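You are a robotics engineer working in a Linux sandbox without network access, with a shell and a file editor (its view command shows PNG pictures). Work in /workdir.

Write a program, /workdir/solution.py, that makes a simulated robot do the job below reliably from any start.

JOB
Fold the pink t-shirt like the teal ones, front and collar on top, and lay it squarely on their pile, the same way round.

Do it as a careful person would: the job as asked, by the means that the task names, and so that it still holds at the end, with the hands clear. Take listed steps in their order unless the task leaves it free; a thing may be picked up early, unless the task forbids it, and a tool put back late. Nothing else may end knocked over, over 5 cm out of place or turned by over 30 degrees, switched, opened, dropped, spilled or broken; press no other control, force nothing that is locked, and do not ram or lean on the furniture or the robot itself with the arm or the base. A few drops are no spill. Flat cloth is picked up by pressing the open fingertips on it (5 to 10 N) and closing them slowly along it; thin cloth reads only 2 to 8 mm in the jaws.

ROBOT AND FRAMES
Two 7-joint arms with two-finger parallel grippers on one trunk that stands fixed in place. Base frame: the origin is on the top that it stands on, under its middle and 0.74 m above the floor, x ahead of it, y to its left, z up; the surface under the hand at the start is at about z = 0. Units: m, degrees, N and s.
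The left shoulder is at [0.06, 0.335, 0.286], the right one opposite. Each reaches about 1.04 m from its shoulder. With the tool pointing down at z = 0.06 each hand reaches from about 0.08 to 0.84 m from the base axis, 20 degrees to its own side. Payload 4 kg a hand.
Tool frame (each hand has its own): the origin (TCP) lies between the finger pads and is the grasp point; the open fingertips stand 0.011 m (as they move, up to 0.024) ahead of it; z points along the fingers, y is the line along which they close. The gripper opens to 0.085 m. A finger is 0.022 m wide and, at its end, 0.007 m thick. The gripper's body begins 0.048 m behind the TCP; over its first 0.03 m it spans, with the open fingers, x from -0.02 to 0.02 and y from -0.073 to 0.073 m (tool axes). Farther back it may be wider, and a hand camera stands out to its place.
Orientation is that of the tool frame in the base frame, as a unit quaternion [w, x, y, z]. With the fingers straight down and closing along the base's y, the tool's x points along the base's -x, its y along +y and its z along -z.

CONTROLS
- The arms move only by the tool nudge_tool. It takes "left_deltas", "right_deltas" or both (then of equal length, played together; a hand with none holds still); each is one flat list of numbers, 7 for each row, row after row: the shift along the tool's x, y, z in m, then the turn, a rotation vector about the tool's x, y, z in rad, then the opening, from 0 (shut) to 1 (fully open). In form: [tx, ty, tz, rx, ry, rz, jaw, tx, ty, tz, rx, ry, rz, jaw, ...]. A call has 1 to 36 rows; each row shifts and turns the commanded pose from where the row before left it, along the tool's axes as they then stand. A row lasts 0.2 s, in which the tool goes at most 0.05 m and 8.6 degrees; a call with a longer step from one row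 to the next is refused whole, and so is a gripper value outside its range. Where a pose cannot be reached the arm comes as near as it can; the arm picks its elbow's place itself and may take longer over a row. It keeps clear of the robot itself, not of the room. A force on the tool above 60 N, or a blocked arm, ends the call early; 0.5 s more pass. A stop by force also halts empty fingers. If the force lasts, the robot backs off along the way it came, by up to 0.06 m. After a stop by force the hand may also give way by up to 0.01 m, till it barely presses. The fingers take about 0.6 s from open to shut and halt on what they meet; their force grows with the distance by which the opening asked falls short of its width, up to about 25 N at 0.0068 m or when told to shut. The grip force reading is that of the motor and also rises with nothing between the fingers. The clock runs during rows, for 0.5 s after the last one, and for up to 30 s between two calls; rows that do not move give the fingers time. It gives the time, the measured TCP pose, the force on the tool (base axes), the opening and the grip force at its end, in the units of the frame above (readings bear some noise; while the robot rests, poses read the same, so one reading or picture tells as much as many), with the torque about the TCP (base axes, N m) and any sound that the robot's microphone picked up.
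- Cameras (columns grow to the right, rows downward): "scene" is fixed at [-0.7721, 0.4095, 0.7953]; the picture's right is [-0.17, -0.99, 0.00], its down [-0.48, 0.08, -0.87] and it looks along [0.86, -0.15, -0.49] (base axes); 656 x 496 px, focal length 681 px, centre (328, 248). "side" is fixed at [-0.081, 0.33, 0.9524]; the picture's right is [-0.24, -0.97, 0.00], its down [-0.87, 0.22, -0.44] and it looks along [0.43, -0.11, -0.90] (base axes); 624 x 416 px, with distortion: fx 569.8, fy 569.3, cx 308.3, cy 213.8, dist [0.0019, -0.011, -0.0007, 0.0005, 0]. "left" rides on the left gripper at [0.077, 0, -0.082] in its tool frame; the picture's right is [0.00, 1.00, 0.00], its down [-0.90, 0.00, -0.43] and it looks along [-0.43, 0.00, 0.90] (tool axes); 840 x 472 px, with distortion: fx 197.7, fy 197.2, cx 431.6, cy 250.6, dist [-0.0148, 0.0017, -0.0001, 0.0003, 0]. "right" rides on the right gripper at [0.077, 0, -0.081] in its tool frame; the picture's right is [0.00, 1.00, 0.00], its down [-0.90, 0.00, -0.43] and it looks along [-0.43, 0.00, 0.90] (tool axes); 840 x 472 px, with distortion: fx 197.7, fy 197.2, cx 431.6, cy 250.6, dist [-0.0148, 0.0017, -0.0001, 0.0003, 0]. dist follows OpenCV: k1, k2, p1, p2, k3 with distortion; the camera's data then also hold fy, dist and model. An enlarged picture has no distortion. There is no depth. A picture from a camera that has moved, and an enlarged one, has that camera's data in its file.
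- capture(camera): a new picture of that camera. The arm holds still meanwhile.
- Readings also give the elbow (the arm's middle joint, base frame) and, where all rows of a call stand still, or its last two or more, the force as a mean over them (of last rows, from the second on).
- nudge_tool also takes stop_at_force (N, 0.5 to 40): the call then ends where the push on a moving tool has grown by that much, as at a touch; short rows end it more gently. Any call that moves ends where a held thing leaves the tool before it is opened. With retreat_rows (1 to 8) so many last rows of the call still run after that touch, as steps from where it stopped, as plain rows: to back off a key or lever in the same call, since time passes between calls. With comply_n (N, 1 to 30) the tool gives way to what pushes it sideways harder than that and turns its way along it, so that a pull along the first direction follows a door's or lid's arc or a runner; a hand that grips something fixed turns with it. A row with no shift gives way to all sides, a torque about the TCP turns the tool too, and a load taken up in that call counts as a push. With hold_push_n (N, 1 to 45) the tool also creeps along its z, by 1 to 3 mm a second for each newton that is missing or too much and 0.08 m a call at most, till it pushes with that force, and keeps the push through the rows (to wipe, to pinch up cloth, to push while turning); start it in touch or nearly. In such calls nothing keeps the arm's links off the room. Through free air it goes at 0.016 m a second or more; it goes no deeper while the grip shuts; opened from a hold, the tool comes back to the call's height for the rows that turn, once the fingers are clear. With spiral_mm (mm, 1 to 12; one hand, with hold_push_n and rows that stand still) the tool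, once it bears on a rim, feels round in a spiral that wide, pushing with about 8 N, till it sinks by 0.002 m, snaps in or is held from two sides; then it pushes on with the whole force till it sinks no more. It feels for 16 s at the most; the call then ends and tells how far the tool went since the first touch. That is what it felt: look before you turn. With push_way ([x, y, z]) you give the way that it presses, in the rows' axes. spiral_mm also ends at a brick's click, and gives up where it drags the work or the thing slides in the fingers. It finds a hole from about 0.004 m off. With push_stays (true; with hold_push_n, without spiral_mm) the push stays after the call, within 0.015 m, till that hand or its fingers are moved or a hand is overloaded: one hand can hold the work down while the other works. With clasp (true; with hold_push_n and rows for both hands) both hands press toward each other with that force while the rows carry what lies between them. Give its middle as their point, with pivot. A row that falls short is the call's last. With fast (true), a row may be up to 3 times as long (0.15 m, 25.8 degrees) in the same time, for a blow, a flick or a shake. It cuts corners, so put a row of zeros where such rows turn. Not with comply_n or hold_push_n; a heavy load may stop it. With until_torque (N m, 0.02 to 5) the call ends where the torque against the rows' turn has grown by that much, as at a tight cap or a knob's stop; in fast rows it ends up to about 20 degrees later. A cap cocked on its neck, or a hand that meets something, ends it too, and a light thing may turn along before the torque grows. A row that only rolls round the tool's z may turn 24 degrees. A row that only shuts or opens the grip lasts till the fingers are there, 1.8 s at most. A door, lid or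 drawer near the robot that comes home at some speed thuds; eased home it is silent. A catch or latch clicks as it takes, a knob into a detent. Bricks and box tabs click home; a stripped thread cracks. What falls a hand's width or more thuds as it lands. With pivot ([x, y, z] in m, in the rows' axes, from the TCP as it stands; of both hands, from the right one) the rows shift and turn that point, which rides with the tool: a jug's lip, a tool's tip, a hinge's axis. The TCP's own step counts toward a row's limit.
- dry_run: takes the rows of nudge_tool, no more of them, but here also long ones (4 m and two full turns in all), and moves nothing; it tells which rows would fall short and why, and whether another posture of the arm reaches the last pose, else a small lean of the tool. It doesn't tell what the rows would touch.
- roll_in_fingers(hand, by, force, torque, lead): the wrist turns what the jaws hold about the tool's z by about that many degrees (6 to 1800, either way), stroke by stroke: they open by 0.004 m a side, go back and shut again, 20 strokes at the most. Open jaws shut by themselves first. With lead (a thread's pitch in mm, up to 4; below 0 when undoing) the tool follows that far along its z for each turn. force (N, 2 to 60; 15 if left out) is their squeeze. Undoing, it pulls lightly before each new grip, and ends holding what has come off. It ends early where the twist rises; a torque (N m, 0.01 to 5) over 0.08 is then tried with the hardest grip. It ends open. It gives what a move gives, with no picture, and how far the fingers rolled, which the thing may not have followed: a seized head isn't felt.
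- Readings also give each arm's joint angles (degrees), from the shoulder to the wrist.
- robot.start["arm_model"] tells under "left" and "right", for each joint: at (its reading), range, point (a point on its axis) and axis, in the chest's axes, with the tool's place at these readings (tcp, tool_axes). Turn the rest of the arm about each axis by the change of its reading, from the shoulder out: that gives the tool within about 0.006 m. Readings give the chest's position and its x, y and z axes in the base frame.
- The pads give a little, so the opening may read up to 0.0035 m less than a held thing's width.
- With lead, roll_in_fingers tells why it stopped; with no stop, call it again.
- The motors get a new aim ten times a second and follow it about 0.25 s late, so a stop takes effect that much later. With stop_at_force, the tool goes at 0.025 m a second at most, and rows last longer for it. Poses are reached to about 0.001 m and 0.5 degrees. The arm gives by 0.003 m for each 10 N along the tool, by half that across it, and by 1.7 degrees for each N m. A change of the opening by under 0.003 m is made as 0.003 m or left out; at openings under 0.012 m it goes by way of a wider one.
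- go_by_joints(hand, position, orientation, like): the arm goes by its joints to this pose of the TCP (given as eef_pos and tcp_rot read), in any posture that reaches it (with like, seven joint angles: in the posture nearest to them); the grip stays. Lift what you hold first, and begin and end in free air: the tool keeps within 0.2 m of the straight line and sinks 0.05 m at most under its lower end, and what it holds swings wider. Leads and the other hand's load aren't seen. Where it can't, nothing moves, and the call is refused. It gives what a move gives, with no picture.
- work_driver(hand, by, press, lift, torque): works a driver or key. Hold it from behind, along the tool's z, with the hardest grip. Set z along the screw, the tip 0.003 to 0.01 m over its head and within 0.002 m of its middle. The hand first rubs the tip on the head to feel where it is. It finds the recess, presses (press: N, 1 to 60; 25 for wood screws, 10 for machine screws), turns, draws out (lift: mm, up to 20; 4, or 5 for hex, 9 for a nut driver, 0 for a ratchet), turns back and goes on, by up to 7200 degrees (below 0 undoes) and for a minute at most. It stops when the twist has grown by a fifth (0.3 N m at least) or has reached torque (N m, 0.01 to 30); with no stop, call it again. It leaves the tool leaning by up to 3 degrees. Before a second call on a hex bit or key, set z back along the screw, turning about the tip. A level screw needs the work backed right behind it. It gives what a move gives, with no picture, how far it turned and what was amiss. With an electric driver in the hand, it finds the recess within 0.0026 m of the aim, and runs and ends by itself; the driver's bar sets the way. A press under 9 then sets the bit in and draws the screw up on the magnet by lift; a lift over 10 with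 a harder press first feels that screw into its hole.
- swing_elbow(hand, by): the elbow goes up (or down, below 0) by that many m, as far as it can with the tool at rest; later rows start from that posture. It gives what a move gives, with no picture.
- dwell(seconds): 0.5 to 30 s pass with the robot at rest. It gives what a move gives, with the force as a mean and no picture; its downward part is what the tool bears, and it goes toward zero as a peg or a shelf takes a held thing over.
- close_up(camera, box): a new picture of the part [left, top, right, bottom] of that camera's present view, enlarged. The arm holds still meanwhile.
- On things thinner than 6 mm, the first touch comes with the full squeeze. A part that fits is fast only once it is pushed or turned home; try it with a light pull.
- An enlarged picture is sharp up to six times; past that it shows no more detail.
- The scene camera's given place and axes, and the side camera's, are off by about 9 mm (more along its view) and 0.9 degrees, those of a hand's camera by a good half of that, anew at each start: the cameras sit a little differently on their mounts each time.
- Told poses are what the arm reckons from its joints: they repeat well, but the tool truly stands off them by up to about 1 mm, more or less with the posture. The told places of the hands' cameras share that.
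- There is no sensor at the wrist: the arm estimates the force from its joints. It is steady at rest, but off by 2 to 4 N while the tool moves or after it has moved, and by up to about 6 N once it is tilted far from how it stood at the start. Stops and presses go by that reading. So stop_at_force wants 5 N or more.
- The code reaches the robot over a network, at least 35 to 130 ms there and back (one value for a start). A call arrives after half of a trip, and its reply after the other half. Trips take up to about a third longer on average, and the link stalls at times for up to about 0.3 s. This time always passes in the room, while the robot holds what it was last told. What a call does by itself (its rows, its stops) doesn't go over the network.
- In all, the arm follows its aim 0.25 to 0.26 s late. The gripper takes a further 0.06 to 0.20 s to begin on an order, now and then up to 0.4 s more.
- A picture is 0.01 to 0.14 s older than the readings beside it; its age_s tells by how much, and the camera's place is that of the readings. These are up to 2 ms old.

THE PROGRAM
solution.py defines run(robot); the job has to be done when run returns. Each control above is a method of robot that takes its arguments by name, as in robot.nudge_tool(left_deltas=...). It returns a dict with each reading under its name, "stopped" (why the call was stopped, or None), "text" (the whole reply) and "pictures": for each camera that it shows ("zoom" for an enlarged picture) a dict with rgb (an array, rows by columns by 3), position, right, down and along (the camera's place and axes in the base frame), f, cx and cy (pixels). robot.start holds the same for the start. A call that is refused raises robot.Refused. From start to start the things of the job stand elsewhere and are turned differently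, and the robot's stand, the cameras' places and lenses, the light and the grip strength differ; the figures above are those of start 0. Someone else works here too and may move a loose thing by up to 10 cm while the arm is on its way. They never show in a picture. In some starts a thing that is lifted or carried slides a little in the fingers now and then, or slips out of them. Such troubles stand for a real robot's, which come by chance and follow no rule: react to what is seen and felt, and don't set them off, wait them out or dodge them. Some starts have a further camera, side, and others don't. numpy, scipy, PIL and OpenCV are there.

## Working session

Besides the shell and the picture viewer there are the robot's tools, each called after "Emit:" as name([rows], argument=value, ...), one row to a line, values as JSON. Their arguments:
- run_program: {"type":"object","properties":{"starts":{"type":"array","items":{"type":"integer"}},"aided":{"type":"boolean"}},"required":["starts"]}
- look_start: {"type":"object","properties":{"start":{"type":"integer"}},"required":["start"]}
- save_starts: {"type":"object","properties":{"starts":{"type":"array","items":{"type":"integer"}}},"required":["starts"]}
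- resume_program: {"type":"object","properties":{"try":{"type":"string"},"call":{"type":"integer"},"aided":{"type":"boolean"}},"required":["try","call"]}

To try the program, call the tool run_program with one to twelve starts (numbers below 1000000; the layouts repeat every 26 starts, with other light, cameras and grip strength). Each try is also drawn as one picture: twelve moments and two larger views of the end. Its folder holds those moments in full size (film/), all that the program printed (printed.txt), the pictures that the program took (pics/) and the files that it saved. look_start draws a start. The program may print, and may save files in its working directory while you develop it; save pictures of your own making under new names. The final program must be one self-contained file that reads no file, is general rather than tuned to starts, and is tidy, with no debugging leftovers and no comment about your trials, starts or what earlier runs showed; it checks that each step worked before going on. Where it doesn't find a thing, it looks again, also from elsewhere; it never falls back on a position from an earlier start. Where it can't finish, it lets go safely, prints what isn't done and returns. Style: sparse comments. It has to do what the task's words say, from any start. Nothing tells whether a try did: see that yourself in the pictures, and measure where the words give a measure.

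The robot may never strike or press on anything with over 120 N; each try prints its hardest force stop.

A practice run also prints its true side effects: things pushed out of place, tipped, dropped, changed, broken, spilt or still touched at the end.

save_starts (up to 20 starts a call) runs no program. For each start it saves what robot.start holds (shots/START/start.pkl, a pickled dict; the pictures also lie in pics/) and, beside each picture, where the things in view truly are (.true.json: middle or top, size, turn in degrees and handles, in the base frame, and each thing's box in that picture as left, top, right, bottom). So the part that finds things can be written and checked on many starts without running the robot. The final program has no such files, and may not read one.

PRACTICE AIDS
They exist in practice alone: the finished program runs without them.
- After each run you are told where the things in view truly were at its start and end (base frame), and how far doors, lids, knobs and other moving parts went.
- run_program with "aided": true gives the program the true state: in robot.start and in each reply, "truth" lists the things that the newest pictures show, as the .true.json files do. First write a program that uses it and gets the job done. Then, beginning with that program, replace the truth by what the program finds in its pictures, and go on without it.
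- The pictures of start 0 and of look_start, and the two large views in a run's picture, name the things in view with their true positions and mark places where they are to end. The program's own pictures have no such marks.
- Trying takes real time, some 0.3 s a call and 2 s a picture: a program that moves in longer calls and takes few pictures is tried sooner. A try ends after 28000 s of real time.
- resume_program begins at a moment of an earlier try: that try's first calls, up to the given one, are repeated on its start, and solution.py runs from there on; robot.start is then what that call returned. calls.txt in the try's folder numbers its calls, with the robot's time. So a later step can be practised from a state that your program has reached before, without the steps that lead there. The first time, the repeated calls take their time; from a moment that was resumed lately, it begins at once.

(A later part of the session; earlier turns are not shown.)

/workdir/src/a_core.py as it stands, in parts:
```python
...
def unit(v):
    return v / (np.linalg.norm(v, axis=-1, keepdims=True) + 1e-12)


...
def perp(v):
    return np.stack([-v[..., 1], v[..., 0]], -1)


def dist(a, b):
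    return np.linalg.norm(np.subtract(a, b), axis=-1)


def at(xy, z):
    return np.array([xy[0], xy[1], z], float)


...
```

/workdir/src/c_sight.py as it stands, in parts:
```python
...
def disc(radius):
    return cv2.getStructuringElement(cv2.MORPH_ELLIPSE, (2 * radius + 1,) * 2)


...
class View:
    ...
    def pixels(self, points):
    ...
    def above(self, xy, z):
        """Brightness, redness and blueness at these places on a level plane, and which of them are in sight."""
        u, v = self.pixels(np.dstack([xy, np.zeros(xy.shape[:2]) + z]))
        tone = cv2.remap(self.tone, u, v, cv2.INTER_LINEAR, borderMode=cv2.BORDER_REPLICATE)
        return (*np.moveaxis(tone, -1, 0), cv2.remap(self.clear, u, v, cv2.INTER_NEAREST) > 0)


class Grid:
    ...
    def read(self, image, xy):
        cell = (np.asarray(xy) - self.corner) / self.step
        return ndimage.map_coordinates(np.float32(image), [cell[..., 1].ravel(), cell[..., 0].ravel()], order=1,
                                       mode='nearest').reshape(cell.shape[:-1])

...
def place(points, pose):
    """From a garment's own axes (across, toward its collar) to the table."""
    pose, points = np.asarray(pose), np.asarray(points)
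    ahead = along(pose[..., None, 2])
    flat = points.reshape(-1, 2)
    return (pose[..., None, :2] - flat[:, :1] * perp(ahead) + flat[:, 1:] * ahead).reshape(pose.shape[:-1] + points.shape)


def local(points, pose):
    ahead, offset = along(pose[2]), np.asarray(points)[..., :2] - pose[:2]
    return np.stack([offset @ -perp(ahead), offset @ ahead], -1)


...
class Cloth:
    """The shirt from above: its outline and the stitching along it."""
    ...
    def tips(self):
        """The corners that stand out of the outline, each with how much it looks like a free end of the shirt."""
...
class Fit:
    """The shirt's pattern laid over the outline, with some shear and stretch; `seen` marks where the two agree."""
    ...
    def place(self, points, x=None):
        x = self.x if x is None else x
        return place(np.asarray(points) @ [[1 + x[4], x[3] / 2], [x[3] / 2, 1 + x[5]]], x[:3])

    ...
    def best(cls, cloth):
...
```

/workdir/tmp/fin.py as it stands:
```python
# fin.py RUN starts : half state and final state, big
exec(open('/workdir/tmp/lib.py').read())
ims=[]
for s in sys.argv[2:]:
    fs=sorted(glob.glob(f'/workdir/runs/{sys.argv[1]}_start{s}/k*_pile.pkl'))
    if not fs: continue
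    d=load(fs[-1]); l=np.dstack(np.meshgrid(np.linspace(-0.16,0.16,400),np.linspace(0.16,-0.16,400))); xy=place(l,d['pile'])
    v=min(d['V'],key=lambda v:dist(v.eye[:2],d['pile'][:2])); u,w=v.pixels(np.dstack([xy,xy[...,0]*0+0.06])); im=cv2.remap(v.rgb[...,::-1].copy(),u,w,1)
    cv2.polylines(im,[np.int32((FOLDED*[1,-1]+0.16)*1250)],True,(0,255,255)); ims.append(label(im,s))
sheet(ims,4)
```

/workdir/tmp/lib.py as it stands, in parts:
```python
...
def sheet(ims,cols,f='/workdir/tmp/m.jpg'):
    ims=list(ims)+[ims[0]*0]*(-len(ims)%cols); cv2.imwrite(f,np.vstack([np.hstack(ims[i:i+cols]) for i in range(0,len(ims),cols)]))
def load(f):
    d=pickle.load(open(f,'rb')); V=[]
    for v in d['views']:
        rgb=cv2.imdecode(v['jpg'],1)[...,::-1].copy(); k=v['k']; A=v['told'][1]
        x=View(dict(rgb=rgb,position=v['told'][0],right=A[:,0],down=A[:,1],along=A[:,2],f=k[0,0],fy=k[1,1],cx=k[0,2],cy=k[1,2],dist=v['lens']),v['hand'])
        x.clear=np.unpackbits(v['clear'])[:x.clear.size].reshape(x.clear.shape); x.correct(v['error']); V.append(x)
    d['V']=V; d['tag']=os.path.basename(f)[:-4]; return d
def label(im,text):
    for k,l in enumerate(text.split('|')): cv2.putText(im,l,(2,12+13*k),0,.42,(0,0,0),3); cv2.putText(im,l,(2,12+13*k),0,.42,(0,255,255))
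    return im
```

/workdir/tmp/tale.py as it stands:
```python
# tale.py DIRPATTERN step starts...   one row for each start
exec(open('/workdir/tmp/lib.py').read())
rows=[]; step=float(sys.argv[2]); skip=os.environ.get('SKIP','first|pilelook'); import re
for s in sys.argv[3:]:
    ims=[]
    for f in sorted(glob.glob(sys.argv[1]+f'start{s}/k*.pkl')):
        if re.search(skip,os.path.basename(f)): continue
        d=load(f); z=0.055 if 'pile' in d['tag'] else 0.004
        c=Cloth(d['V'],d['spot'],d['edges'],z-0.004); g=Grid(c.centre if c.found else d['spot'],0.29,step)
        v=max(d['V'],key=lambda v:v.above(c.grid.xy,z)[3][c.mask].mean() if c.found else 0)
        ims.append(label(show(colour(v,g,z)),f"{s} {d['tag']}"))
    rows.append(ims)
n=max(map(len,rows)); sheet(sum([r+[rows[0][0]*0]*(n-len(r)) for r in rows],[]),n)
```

```bash
cd /workdir; ls runs/014_start0 runs/014_start3 runs/014_start12 | grep -E "^k|:" | tr '\n' ' '; cat > tmp/h1.py <<'EOF'
exec(open('/workdir/tmp/lib.py').read())
ims=[]
for r,s in [('014',s) for s in (0,3,12,1,2,4,5,7,9,10,11,16)]:
    f=sorted(glob.glob(f'/workdir/runs/{r}_start{s}/k*_start.pkl'))[-1]
    d=load(f); c=Cloth(d['V'],d['spot'],d['edges']); fit=Fit.best(c)
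    log=open(f'/workdir/runs/{r}_start{s}/log.txt').read()
    import re
    m=re.search(r'heap plan .*?(\[\[.*?\]\])',log); grips=np.array(eval(m.group(1)))
    pose=np.r_[c.centre,fit.pose[2]]
    l=np.dstack(np.meshgrid(np.linspace(-0.16,0.16,380),np.linspace(0.16,-0.16,380))); xy=place(l,pose)
    v=max(d['V'],key=lambda v:v.above(c.grid.xy,0.004)[3][c.mask].mean()*v.k[0,0]/dist(v.eye,at(c.centre,0)))
    u,w=v.pixels(np.dstack([xy,xy[...,0]*0+0.004])); im=cv2.remap(v.rgb[...,::-1].copy(),u,w,1)
    px=lambda p:tuple(int(x) for x in (local(p,pose)*[1,-1]+0.16)*380/0.32)
    for p,wo in c.tips():
        cv2.circle(im,px(p),4,(255,255,0),1); cv2.putText(im,f'{wo:.3f}',px(p),0,.4,(255,255,255))
    for g in grips: cv2.circle(im,px(g),9,(0,255,0),2)
    ims.append(label(im,str(s)))
sheet(ims,4)
EOF
python3 tmp/h1.py
```

```text
runs/014_start0: k01_first.pkl k02_first.pkl k03_start.pkl k04_heap.pkl k05_side.pkl k06_shoulders.pkl k07_half.pkl k08_pilelook.pkl k09_pile.pkl runs/014_start12: k01_first.pkl k02_first.pkl k03_start.pkl k04_heap.pkl k05_side.pkl k06_heap.pkl k07_hem.pkl k08_half.pkl k09_pilelook.pkl k10_pile.pkl runs/014_start3: k01_first.pkl k02_first.pkl k03_start.pkl k04_heap.pkl k05_side.pkl k06_heap.pkl k07_heap.pkl k08_heap.pkl k09_shoulders.pkl k10_half.pkl k11_pilelook.pkl k12_pile.pkl 
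```

View /workdir/tmp/m.jpg

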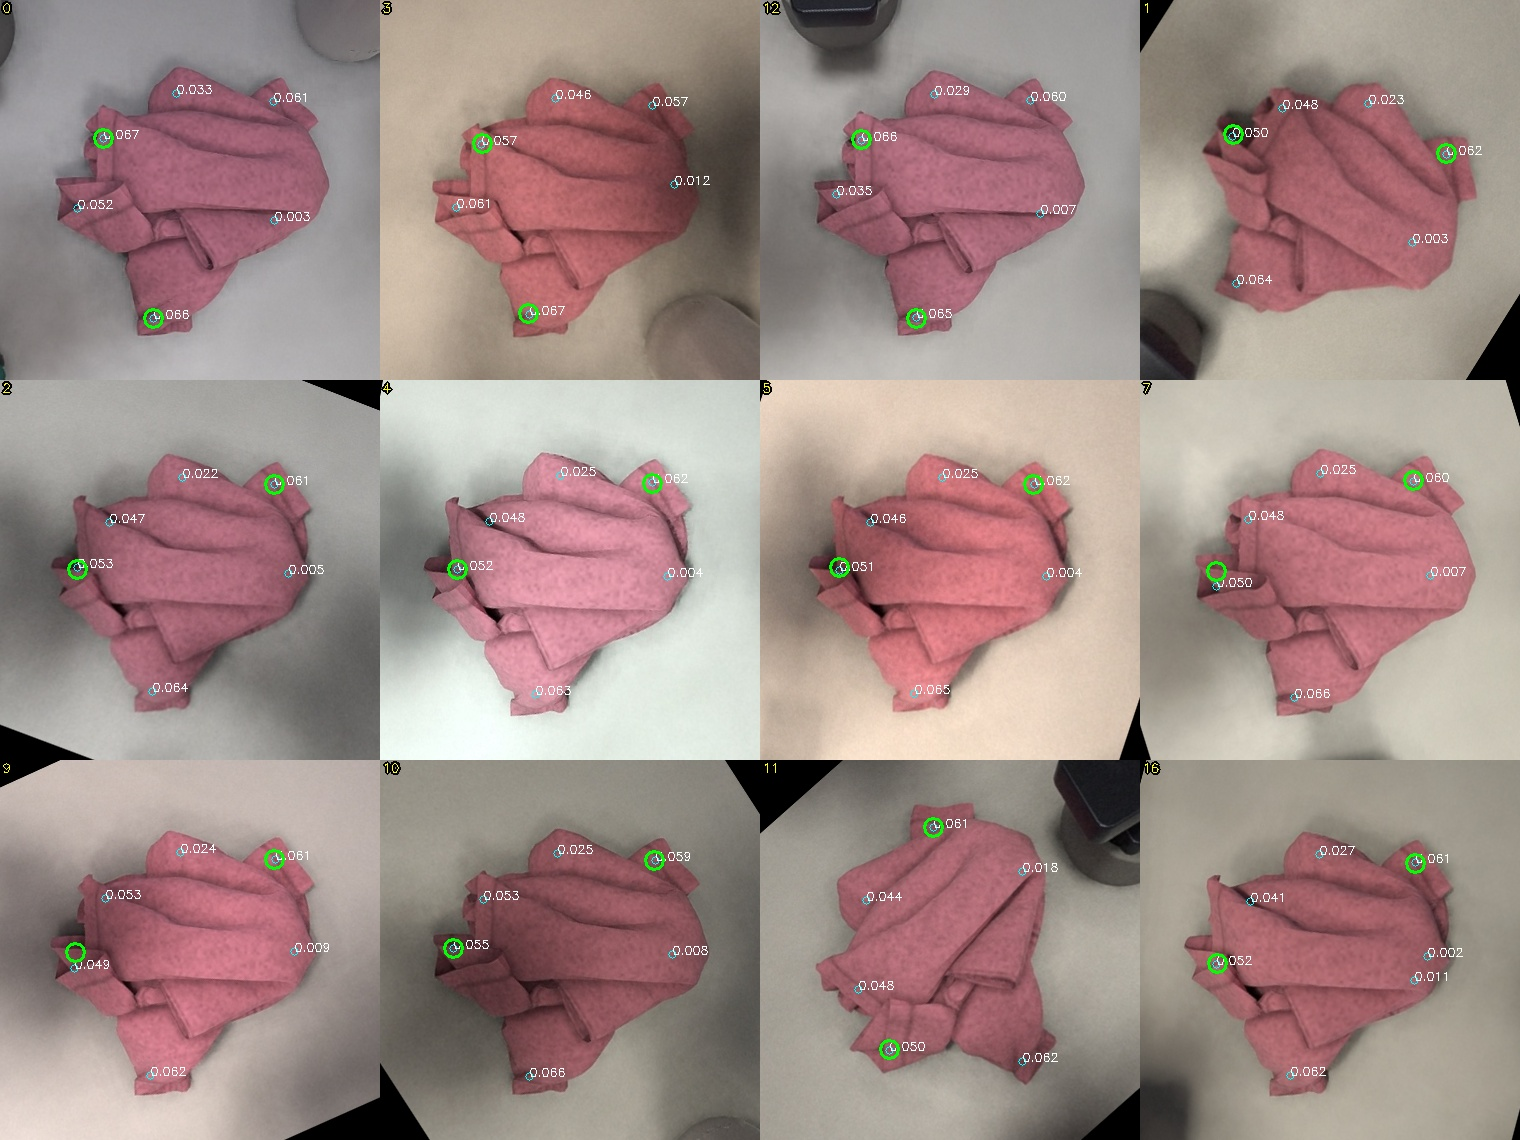

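```bash
cd /workdir; cat > tmp/h2.py <<'EOF'
exec(open('/workdir/tmp/lib.py').read())
out=[]
for f in sorted(glob.glob('/workdir/runs/01[34]_start*/k*_start.pkl')):
    d=load(f); c=Cloth(d['V'],d['spot'],d['edges'])
    if not c.found: continue
    # canonical frame: principal direction from cuff tab
    filled = c.grid.read(cv2.filter2D(np.float32(c.mask), -1, disc(20) / disc(20).sum()), c.rim)
    T=[]
    for k in np.flatnonzero((filled == ndimage.minimum_filter1d(filled, 15, mode='wrap')) & (filled < 0.44) & ~c.hidden):
        inward = unit(c.cells[dist(c.cells, c.rim[k]) < 0.04].mean(0) - c.rim[k])
        T.append((c.rim[k]+0.016*inward, filled[k], np.mean(np.roll(c.stitched, 6 - k)[:13] > 0.025), np.mean(np.roll(c.stitched, 10 - k)[:21] > 0.025)))
    P=[]
    for i,j in itertools.combinations(range(len(T)),2):
        a,b=T[i][0],T[j][0]; across = np.mean((c.cells - a) @ perp(b - a) > 0)
        w=sum(0.3*(0.44-t[1])+0.06*min(t[2],0.35) for t in (T[i],T[j]))
        if 0.13<dist(a,b): P.append((round(min(dist(a,b),.28)+w-0.7*min(across,1-across)**2,3),i,j,round(dist(a,b),3),round(min(across,1-across),2)))
    P.sort(reverse=True)
    print(f.split('/')[3], ' '.join(f'{i}:{t[1]:.2f}/{t[2]:.2f}/{t[3]:.2f}' for i,t in enumerate(T))); print('      ',[tuple(float(x) for x in p) for p in P[:4]])
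EOF
python3 tmp/h2.py
```

```text
013_start1 0:0.43/0.00/0.10 1:0.30/0.38/0.48 2:0.37/0.00/0.00 3:0.37/1.00/0.76 4:0.34/1.00/0.90 5:0.30/0.54/0.43
       [(0.25, 1.0, 5.0, 0.206, 0.34), (0.248, 1.0, 4.0, 0.187, 0.27), (0.235, 3.0, 5.0, 0.15, 0.18), (0.234, 1.0, 3.0, 0.14, 0.12)]
013_start13 0:0.42/0.00/0.10 1:0.31/0.46/0.48 2:0.38/0.00/0.00 3:0.37/0.85/0.67 4:0.33/0.69/0.76 5:0.29/0.54/0.43
       [(0.25, 1.0, 5.0, 0.205, 0.34), (0.245, 1.0, 4.0, 0.186, 0.28), (0.236, 3.0, 5.0, 0.149, 0.17), (0.229, 1.0, 3.0, 0.139, 0.13)]
013_start14 0:0.30/0.46/0.48 1:0.37/0.00/0.10 2:0.38/0.31/0.19 3:0.34/0.85/0.71 4:0.30/0.62/0.48 5:0.42/0.00/0.19
       [(0.265, 0.0, 3.0, 0.184, 0.22), (0.252, 0.0, 4.0, 0.209, 0.34), (0.235, 0.0, 2.0, 0.148, 0.13), (0.231, 2.0, 4.0, 0.15, 0.16)]
013_start17 0:0.30/0.54/0.52 1:0.37/0.00/0.00 2:0.37/0.92/0.76 3:0.33/0.92/0.95 4:0.29/0.62/0.48 5:0.42/0.00/0.10
       [(0.265, 0.0, 3.0, 0.185, 0.22), (0.252, 0.0, 4.0, 0.21, 0.35), (0.241, 2.0, 4.0, 0.151, 0.16), (0.237, 0.0, 2.0, 0.145, 0.13)]
013_start19 0:0.32/0.54/0.52 1:0.38/0.00/0.00 2:0.37/1.00/0.90 3:0.33/1.00/0.95 4:0.29/0.62/0.57 5:0.43/0.00/0.00
       [(0.255, 0.0, 4.0, 0.205, 0.33), (0.253, 0.0, 3.0, 0.182, 0.24), (0.235, 2.0, 4.0, 0.147, 0.17), (0.229, 0.0, 2.0, 0.142, 0.14)]
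013_start2 0:0.31/0.54/0.48 1:0.36/0.00/0.00 2:0.35/0.69/0.43 3:0.34/0.54/0.48 4:0.29/0.38/0.38 5:0.42/0.00/0.00
       [(0.257, 0.0, 3.0, 0.18, 0.23), (0.248, 0.0, 4.0, 0.204, 0.34), (0.242, 2.0, 4.0, 0.147, 0.17), (0.24, 0.0, 2.0, 0.142, 0.13)]
013_start21 0:0.31/0.38/0.38 1:0.36/0.00/0.00 2:0.35/0.69/0.48 3:0.32/0.85/0.76 4:0.29/0.46/0.48 5:0.41/0.08/0.19
       [(0.261, 0.0, 3.0, 0.181, 0.22), (0.255, 0.0, 4.0, 0.206, 0.33), (0.245, 2.0, 4.0, 0.152, 0.17), (0.237, 0.0, 2.0, 0.142, 0.13)]
013_start23 0:0.31/0.54/0.62 1:0.38/0.00/0.00 2:0.37/0.92/0.71 3:0.33/0.69/0.76 4:0.30/0.54/0.43 5:0.42/0.00/0.10
       [(0.262, 0.0, 3.0, 0.182, 0.22), (0.24, 0.0, 4.0, 0.206, 0.36), (0.234, 2.0, 4.0, 0.148, 0.17), (0.232, 0.0, 2.0, 0.141, 0.13)]
013_start24 0:0.31/0.38/0.38 1:0.36/0.00/0.00 2:0.37/0.46/0.33 3:0.33/0.85/0.81 4:0.29/0.62/0.67 5:0.42/0.00/0.05
       [(0.258, 0.0, 3.0, 0.178, 0.22), (0.25, 0.0, 4.0, 0.204, 0.34), (0.233, 2.0, 4.0, 0.147, 0.17), (0.229, 0.0, 2.0, 0.141, 0.14)]
013_start4 0:0.31/0.54/0.52 1:0.36/0.00/0.00 2:0.36/0.77/0.62 3:0.33/0.85/0.86 4:0.29/0.62/0.43 5:0.43/0.00/0.14
       [(0.254, 0.0, 4.0, 0.205, 0.33), (0.247, 0.0, 3.0, 0.187, 0.28), (0.241, 2.0, 4.0, 0.152, 0.18), (0.232, 0.0, 2.0, 0.138, 0.13)]
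013_start5 0:0.31/0.46/0.38 1:0.36/0.00/0.00 2:0.35/0.69/0.43 3:0.34/0.92/0.67 4:0.29/0.38/0.43 5:0.32/0.38/0.38 6:0.42/0.15/0.24
       [(0.259, 0.0, 5.0, 0.194, 0.27), (0.256, 0.0, 3.0, 0.18, 0.23), (0.255, 0.0, 4.0, 0.203, 0.33), (0.24, 2.0, 4.0, 0.149, 0.18)]
013_start7 0:0.31/0.46/0.43 1:0.36/0.00/0.00 2:0.36/0.54/0.38 3:0.32/0.77/0.67 4:0.29/0.46/0.52 5:0.42/0.00/0.24
       [(0.264, 0.0, 3.0, 0.184, 0.23), (0.263, 0.0, 4.0, 0.209, 0.32), (0.245, 2.0, 4.0, 0.154, 0.17), (0.239, 0.0, 2.0, 0.143, 0.13)]
014_start0 0:0.34/0.46/0.48 1:0.29/0.54/0.48 2:0.43/0.00/0.00 3:0.31/0.54/0.62 4:0.33/0.00/0.00 5:0.29/0.77/0.62
       [(0.273, 1.0, 5.0, 0.157, 0.16), (0.265, 3.0, 5.0, 0.146, 0.11), (0.257, 1.0, 3.0, 0.209, 0.34), (0.247, 0.0, 3.0, 0.188, 0.28)]
014_start1 0:0.43/0.00/0.10 1:0.30/0.38/0.48 2:0.36/0.00/0.00 3:0.35/0.77/0.52 4:0.34/0.69/0.57 5:0.29/0.31/0.29
       [(0.256, 1.0, 4.0, 0.181, 0.23), (0.255, 1.0, 5.0, 0.207, 0.33), (0.244, 3.0, 5.0, 0.152, 0.17), (0.242, 1.0, 3.0, 0.143, 0.13)]
014_start10 0:0.31/0.54/0.57 1:0.36/0.00/0.00 2:0.33/0.69/0.48 3:0.33/0.46/0.48 4:0.29/0.54/0.43 5:0.41/0.00/0.05
       [(0.265, 0.0, 3.0, 0.185, 0.22), (0.255, 2.0, 4.0, 0.154, 0.16), (0.25, 0.0, 4.0, 0.21, 0.35), (0.25, 0.0, 2.0, 0.148, 0.12)]
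014_start11 0:0.31/0.62/0.52 1:0.36/0.38/0.33 2:0.35/0.54/0.67 3:0.34/0.85/0.90 4:0.29/0.31/0.33 5:0.38/0.00/0.00
       [(0.25, 0.0, 3.0, 0.191, 0.27), (0.248, 0.0, 4.0, 0.211, 0.35), (0.248, 0.0, 2.0, 0.151, 0.13), (0.246, 2.0, 4.0, 0.151, 0.15)]
014_start12 0:0.32/0.00/0.33 1:0.29/0.46/0.43 2:0.42/0.00/0.00 3:0.31/0.54/0.71 4:0.34/0.00/0.00 5:0.29/0.77/0.62
       [(0.27, 1.0, 5.0, 0.157, 0.16), (0.264, 3.0, 5.0, 0.146, 0.11), (0.25, 1.0, 3.0, 0.206, 0.34), (0.24, 0.0, 3.0, 0.182, 0.23)]
014_start16 0:0.43/0.00/0.14 1:0.31/0.46/0.52 2:0.35/0.00/0.00 3:0.37/0.85/0.52 4:0.34/0.77/0.76 5:0.30/0.54/0.43 6:0.43/0.15/0.24
       [(0.25, 1.0, 5.0, 0.208, 0.34), (0.249, 1.0, 4.0, 0.188, 0.27), (0.234, 3.0, 5.0, 0.15, 0.17), (0.234, 1.0, 3.0, 0.143, 0.13)]
014_start2 0:0.42/0.00/0.14 1:0.31/0.62/0.57 2:0.37/0.00/0.00 3:0.35/0.69/0.43 4:0.33/0.62/0.48 5:0.30/0.54/0.33
       [(0.26, 1.0, 4.0, 0.18, 0.22), (0.247, 1.0, 5.0, 0.203, 0.34), (0.24, 1.0, 3.0, 0.143, 0.13), (0.238, 3.0, 5.0, 0.147, 0.17)]
014_start3 0:0.32/0.46/0.48 1:0.36/0.54/0.48 2:0.32/0.62/0.52 3:0.31/0.77/0.71 4:0.29/0.54/0.48 5:0.40/0.00/0.00
       [(0.258, 2.0, 4.0, 0.148, 0.14), (0.251, 0.0, 2.0, 0.148, 0.13), (0.25, 0.0, 3.0, 0.186, 0.28), (0.243, 0.0, 4.0, 0.204, 0.35)]
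014_start4 0:0.30/0.38/0.43 1:0.36/0.00/0.00 2:0.35/0.54/0.33 3:0.34/0.46/0.43 4:0.30/0.54/0.43 5:0.43/0.00/0.14
       [(0.258, 0.0, 3.0, 0.18, 0.22), (0.25, 0.0, 4.0, 0.204, 0.34), (0.242, 2.0, 4.0, 0.152, 0.17), (0.241, 0.0, 2.0, 0.142, 0.12)]
014_start5 0:0.30/0.54/0.52 1:0.36/0.00/0.00 2:0.36/0.54/0.38 3:0.34/0.77/0.71 4:0.29/0.38/0.33 5:0.43/0.00/0.10
       [(0.255, 0.0, 3.0, 0.179, 0.23), (0.254, 0.0, 4.0, 0.203, 0.33), (0.239, 2.0, 4.0, 0.148, 0.17), (0.237, 0.0, 2.0, 0.142, 0.13)]
014_start7 0:0.31/0.54/0.57 1:0.36/0.00/0.00 2:0.35/0.77/0.52 3:0.34/0.77/0.81 4:0.29/0.54/0.38 5:0.42/0.00/0.10
       [(0.253, 0.0, 4.0, 0.208, 0.34), (0.248, 2.0, 4.0, 0.155, 0.17), (0.245, 0.0, 3.0, 0.188, 0.27), (0.24, 0.0, 2.0, 0.143, 0.12)]
014_start9 0:0.31/0.54/0.52 1:0.36/0.00/0.00 2:0.33/0.69/0.57 3:0.35/0.69/0.57 4:0.30/0.62/0.48 5:0.41/0.00/0.00
       [(0.252, 0.0, 2.0, 0.147, 0.11), (0.25, 2.0, 4.0, 0.154, 0.17), (0.25, 0.0, 3.0, 0.192, 0.28), (0.245, 0.0, 4.0, 0.21, 0.35)]
```

```bash
cd /workdir; cat > tmp/hf.py <<'EOF'
# hf.py RUN starts: half state in its own frame
exec(open('/workdir/tmp/lib.py').read())
import re
ims=[]
for s in sys.argv[2:]:
  log=open(f'/workdir/runs/{sys.argv[1]}_start{s}/log.txt').read()
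  fs=sorted(glob.glob(f'/workdir/runs/{sys.argv[1]}_start{s}/k*_half.pkl'))
  pose=np.array(eval(re.findall(r'halved True (\[.*?\])',log)[-1]))
  grips=np.array(eval(re.findall(r'pinched .*?tip (\[\[.*?\]\])',log)[-1]))[:,:2]
  d=load(fs[-1]); W,H=560,330
  l=np.dstack(np.meshgrid(np.linspace(-0.238,0.238,W),np.linspace(0.26,-0.02,H))); xy=place(l,pose)
  v=min(d['V'],key=lambda v:dist(v.eye[:2],place([0,0.15],pose))); u,w=v.pixels(np.dstack([xy,xy[...,0]*0+0.008])); im=cv2.remap(v.rgb[...,::-1].copy(),u,w,1)
  im=np.uint8(np.clip(im*(170/np.median(im[100:200,200:360,2])),0,255))
  for g in local(grips,pose):
      p=((g*[1,-1]+[0.238,0.26])*W/0.476).astype(int); cv2.rectangle(im,tuple(p-[20,13]),tuple(p+[20,13]),(0,255,0),1)
  ims.append(label(im,s))
sheet(ims,3)
EOF
python3 tmp/hf.py 014 16 5 9 4 11 1 0 7 10 2 3 12
```

```text
(no output)
```

View /workdir/tmp/m.jpg

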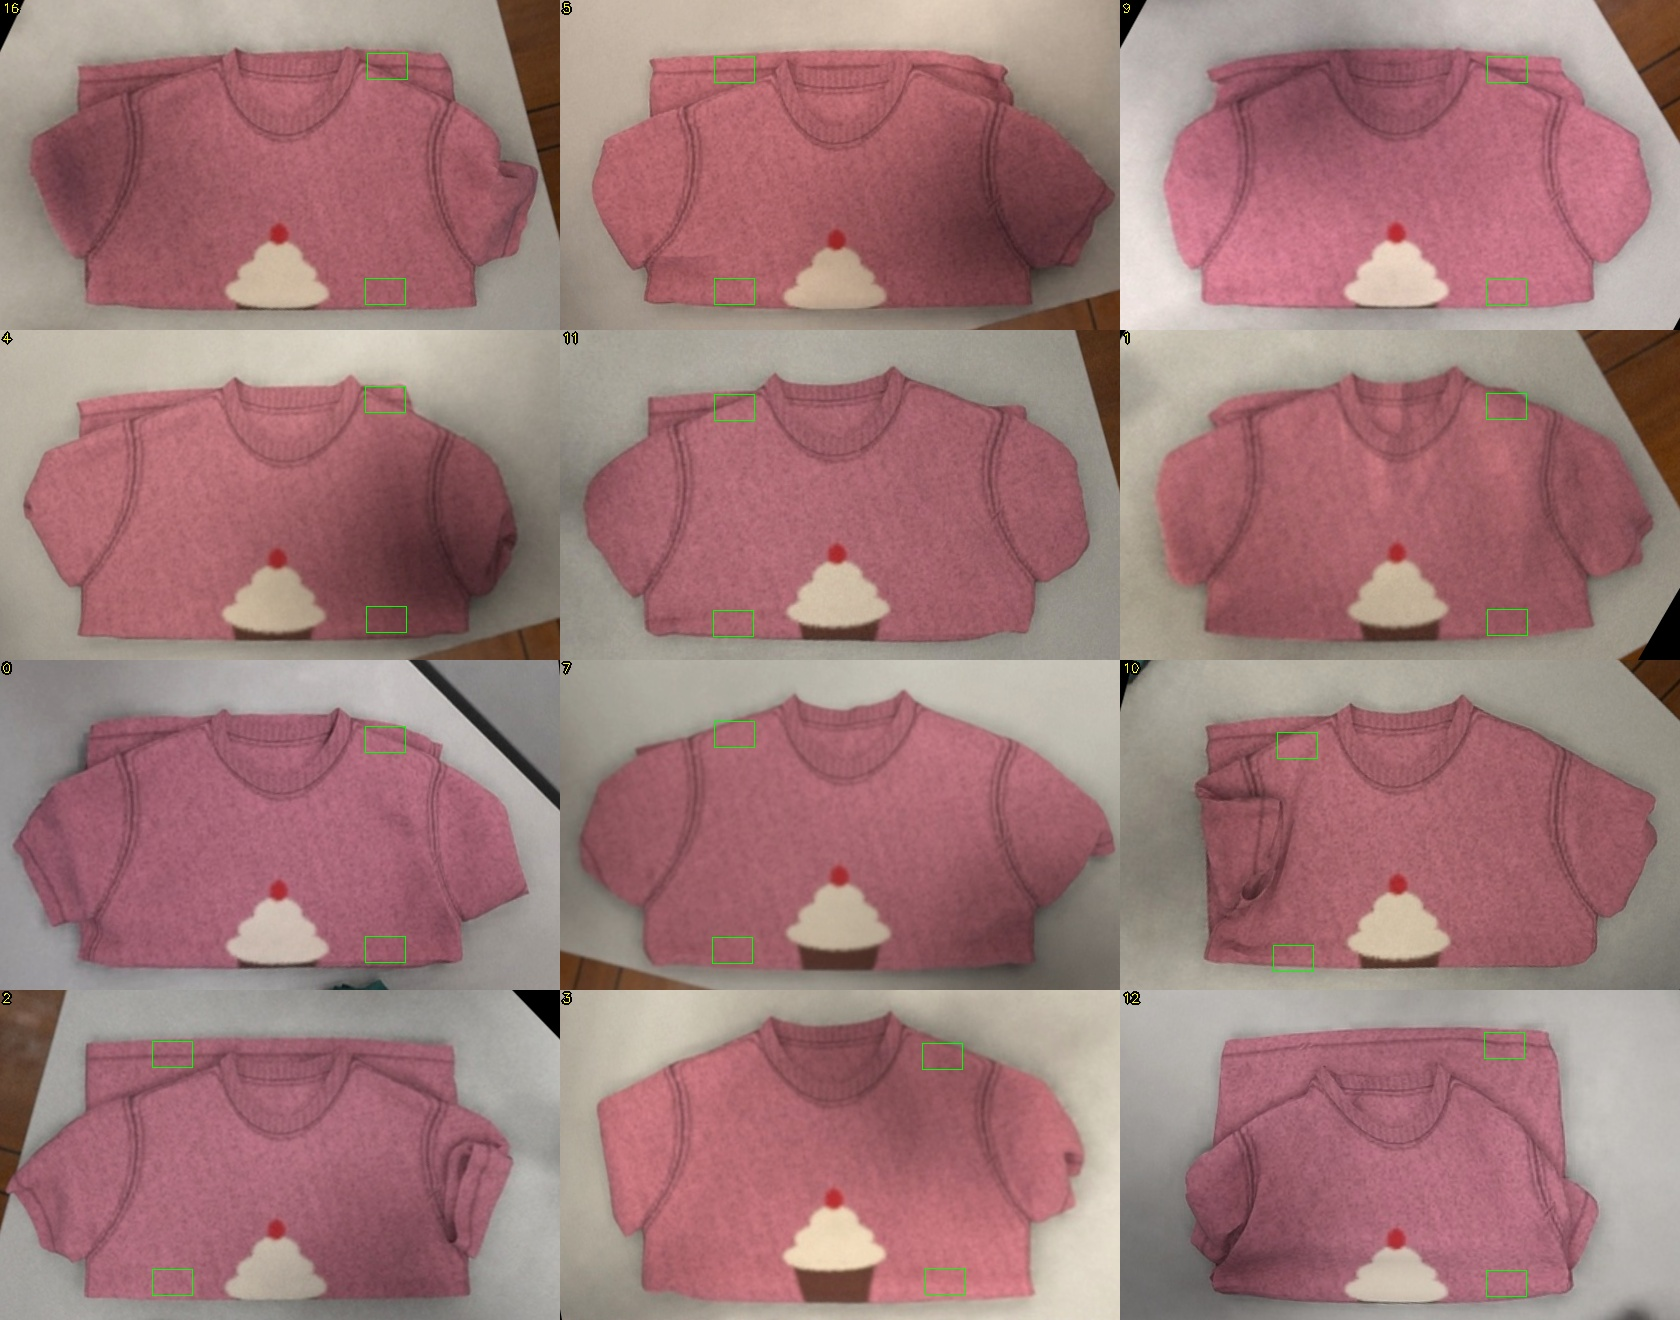

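```bash
cd /workdir; ls runs/014_start16 runs/014_start16/film | head -80; ls runs | grep -v start | head; for f in runs/014_start16/*.txt; do echo == $f; head -c 1500 $f; done; python3 tmp/fin.py 014 16 5 9 4 11 1 0 7 10 2 3 12
```

```text
runs/014_start16:
calls.txt
film
film.png
k01_first.pkl
k02_first.pkl
k03_start.pkl
k04_heap.pkl
k05_hem.pkl
k06_half.pkl
k07_pilelook.pkl
k08_pile.pkl
log.txt
pics
printed.txt
solution.py
w05_halfhang_left.jpg
w05_halfhang_scene.jpg
w05_halfhang_side.jpg
w07_pilehang_left.jpg
w07_pilehang_scene.jpg
w07_pilehang_side.jpg

runs/014_start16/film:
00_0s.png
01_15s.png
02_26s.png
03_47s.png
04_63s.png
05_81s.png
06_98s.png
07_120s.png
08_131s.png
09_152s.png
10_171s.png
11_187s.png
== runs/014_start16/calls.txt
1 8.2 s go_by_joints
2 15.2 s go_by_joints
3 15.3 s capture
4 15.4 s capture
5 18.6 s nudge_tool
6 20.1 s go_by_joints
7 20.3 s close_up
8 20.5 s close_up
9 23.7 s nudge_tool
10 26.2 s go_by_joints
11 28.9 s go_by_joints
12 28.9 s close_up
13 29.1 s close_up
14 36.0 s nudge_tool
15 37.3 s go_by_joints
16 38.5 s nudge_tool
17 47.2 s nudge_tool
18 50.8 s nudge_tool
19 55.0 s nudge_tool
20 60.0 s nudge_tool
21 62.8 s nudge_tool
22 65.8 s nudge_tool
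23 65.9 s close_up
24 66.1 s close_up
25 72.2 s nudge_tool
26 73.4 s nudge_tool
27 80.6 s nudge_tool
28 85.0 s nudge_tool
29 86.1 s nudge_tool
30 91.8 s nudge_tool
31 95.2 s nudge_tool
32 98.5 s nudge_tool
33 101.4 s go_by_joints
34 101.5 s close_up
35 101.6 s close_up
36 109.9 s nudge_tool
37 111.2 s go_by_joints
38 112.4 s nudge_tool
39 120.0 s nudge_tool
40 123.2 s nudge_tool
41 124.2 s nudge_tool
42 124.5 s capture
43 124.6 s capture
44 124.7 s capture
45 128.6 s nudge_tool
46 131.3 s nudge_tool
47 133.8 s nudge_tool
48 135.1 s go_by_joints
49 135.2 s close_up
50 135.3 s close_up
51 139.6 s nudge_tool
52 141.0 s go_by_joints
53 143.6 s go_by_joints
54 143.7 s close_up
55 143.9 s close_up
56 151.8 s nudge_tool
57 153.0 s go_by_joints
58 156.2 s go_by_joints
59 157.4 s nudge_tool
60 165.0 s nudge_tool
61 170.7 s nudge_tool
62 170.8 s capture
63 170.9 s capture
64 171.0 s capture
65 177.0 s nudge_tool
66 179.6 s nudge_tool
67 182.8 s nudge_tool
68 185.4 s go_by_joints
69 187.1 s go_by_joints
70 187.2 s close_up
71 187.3 s close_up
== runs/014_start16/log.txt
[20|45] pile [0.293, 0.147, 3.16] 0.0013160745 6.527 | o [85.1, 85.1] tip [[0.236, 0.19, 0.318], [0.315, 0.024, 0.237]] F [[0, 0, 0], [-1, 1, 2]] q3 [-3.2, 0.4] None
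[29|60] state 0.288 0.204 0.0 [0.133, -0.174, 0.091, -0.021, -0.018, 0.004] 0 | o [85.1, 85.1] tip [[0.193, 0.001, 0.239], [0.271, -0.253, 0.239]] F [[-1, 2, -1], [-1, 1, 0]] q3 [-10.5, 0.6] None
[29|62] heap plan 13.774 8.954 0.0 [0.14, -0.3, 3.665] [[0.23, -0.035], [0.329, -0.194]] 0.33 | o [85.1, 85.1] tip [[0.193, 0.001, 0.239], [0.271, -0.253, 0.239]] F [[-1, 2, -1], [-1, 1, 0]] q3 [-10.5, 0.6] None
[47|293] pinched | o [5.6, 4.9] tip [[0.23, -0.036, 0.004], [0.329, -0.194, 0.004]] F [[0, 2, 7], [1, -1, 7]] q3 [-0.2, 1.0] None
[51|367] up True | o [4.9, 4.9] tip [[0.481, 0.011, 0.417], [0.579, -0.161, 0.417]] F [[-2, 0, 0], [0, 2, -1]] q3 [7.8, 8.8] None
[55|440] stretched 0.339 | o [4.9, 4.9] tip [[0.446, 0.072, 0.416], [0.614, -0.222, 0.418]] F [[0, -2, -2], [0, 1, 2]] q3 [8.4, 9.6] None
[60|539] laid True | o [4.9, 4.9] tip [[0.055, -0.154, 0.013], [0.226, -0.447, 0.011]] F [[0, 1, 0], [-1, 0, 1]] q3 [-3.5, 14.6] None
[66|612] state 0.897 0.629 0.0 [0.216, -0.269, 3.619, -0.002, 0.001, -0.007] 197 | o [84.8, 84.8] tip [[0.209, -0.1, 0.459], [0.288, -0.355, 0.458]] F [[0, 1, -1], [1, 1, -1]] q3 [-2.3, 5.3] None
[66|614] hem plan 27.08 20.708 0.133 [0.4, -0.36, 4.974] [[0.317, -0.058], [0.449, -0.314]] 0.288 | o [84.8, 84.8] tip [[0.209, -0.1, 0.459], [0.288, -0.355, 0.458]] F [[0, 1, -1], [1, 1, -1]] q3 [-== runs/014_start16/printed.txt
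done 1936
```

View /workdir/tmp/m.jpg

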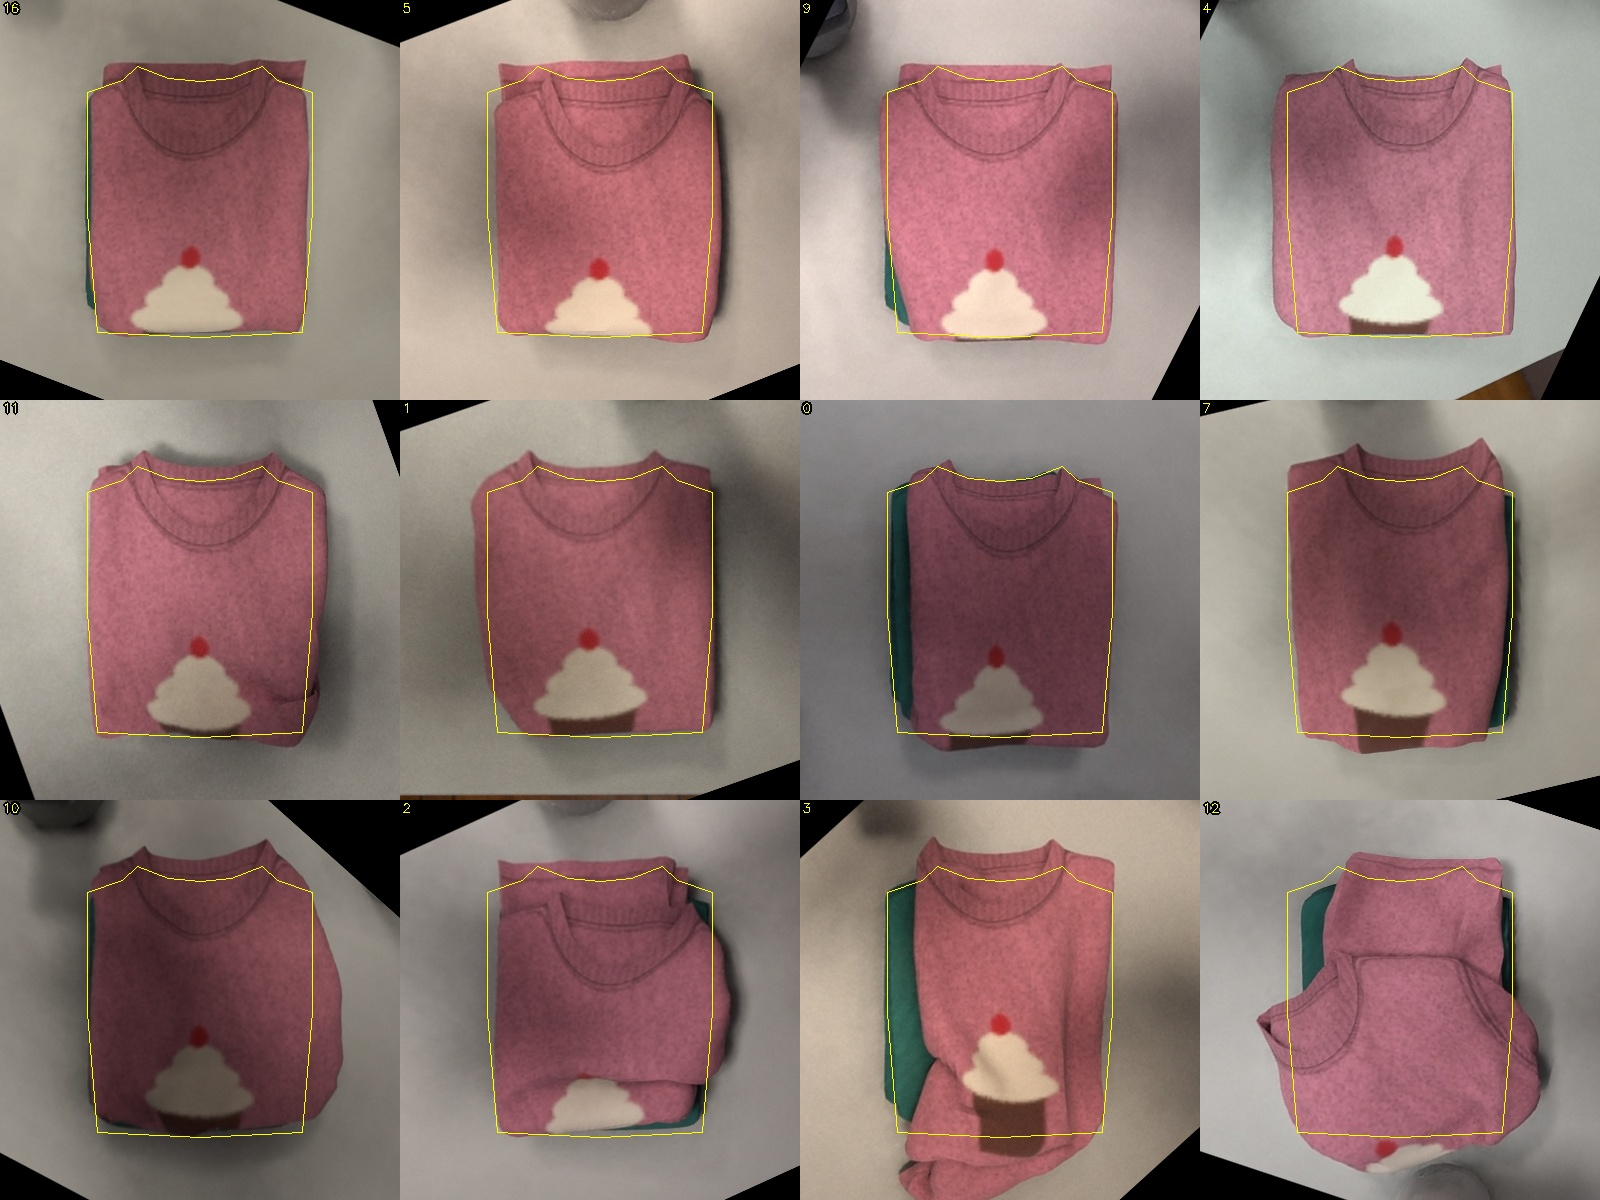

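```bash
cd /workdir; sed -n 14,75p runs/014_start3/calls.txt | tr '\n' ';'; ls runs/014_start3/film runs/014_start3/pics | head -70; python3 tmp/tale.py runs/014_ 0.0025 3 0 12
```

```text
14 32.8 s nudge_tool;15 34.5 s go_by_joints;16 35.7 s nudge_tool;17 44.7 s nudge_tool;18 49.0 s nudge_tool;19 54.0 s nudge_tool;20 59.3 s nudge_tool;21 62.7 s nudge_tool;22 65.5 s nudge_tool;23 65.5 s close_up;24 65.7 s close_up;25 71.8 s nudge_tool;26 73.4 s go_by_joints;27 74.6 s nudge_tool;28 82.2 s nudge_tool;29 86.0 s nudge_tool;30 87.5 s nudge_tool;31 92.7 s nudge_tool;32 95.3 s nudge_tool;33 98.7 s nudge_tool;34 100.1 s go_by_joints;35 100.2 s close_up;36 100.3 s close_up;37 106.7 s nudge_tool;38 107.9 s go_by_joints;39 109.2 s go_by_joints;40 110.5 s nudge_tool;41 122.0 s nudge_tool;42 127.0 s nudge_tool;43 129.1 s nudge_tool;44 137.6 s nudge_tool;45 141.3 s nudge_tool;46 145.1 s nudge_tool;47 148.8 s go_by_joints;48 150.9 s go_by_joints;49 150.9 s close_up;50 151.0 s close_up;51 151.5 s capture;52 151.6 s capture;53 155.1 s nudge_tool;54 155.1 s close_up;55 155.2 s close_up;56 161.6 s nudge_tool;57 162.8 s nudge_tool;58 174.4 s nudge_tool;59 178.7 s nudge_tool;60 180.1 s nudge_tool;61 185.8 s nudge_tool;62 189.1 s nudge_tool;63 193.2 s nudge_tool;64 193.3 s close_up;65 193.4 s close_up;66 199.6 s nudge_tool;67 201.1 s go_by_joints;68 202.7 s nudge_tool;69 204.0 s nudge_tool;70 211.8 s nudge_tool;71 216.1 s nudge_tool;72 217.1 s nudge_tool;73 221.9 s nudge_tool;74 224.6 s nudge_tool;75 228.0 s nudge_tool;runs/014_start3/film:
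00_0s.png
01_21s.png
02_45s.png
03_65s.png
04_88s.png
05_107s.png
06_129s.png
07_155s.png
08_200s.png
09_237s.png
10_266s.png
11_306s.png

runs/014_start3/pics:
000_left.json
000_left.png
000_right.json
000_right.png
000_scene.json
000_scene.png
000_side.json
000_side.png
005_left.json
005_left.png
006_right.json
006_right.png
010_zoom.json
010_zoom.png
011_zoom.json
011_zoom.png
016_zoom.json
016_zoom.png
017_zoom.json
017_zoom.png
032_zoom.json
032_zoom.png
033_zoom.json
033_zoom.png
049_zoom.json
049_zoom.png
050_zoom.json
050_zoom.png
068_zoom.json
068_zoom.png
069_zoom.json
069_zoom.png
070_left.json
070_left.png
071_right.json
071_right.png
074_zoom.json
074_zoom.png
075_zoom.json
075_zoom.png
086_zoom.json
086_zoom.png
087_zoom.json
087_zoom.png
102_zoom.json
102_zoom.png
103_zoom.json
103_zoom.png
111_scene.json
111_scene.png
112_side.json
112_side.png
113_left.json
113_left.png
120_zoom.json
```

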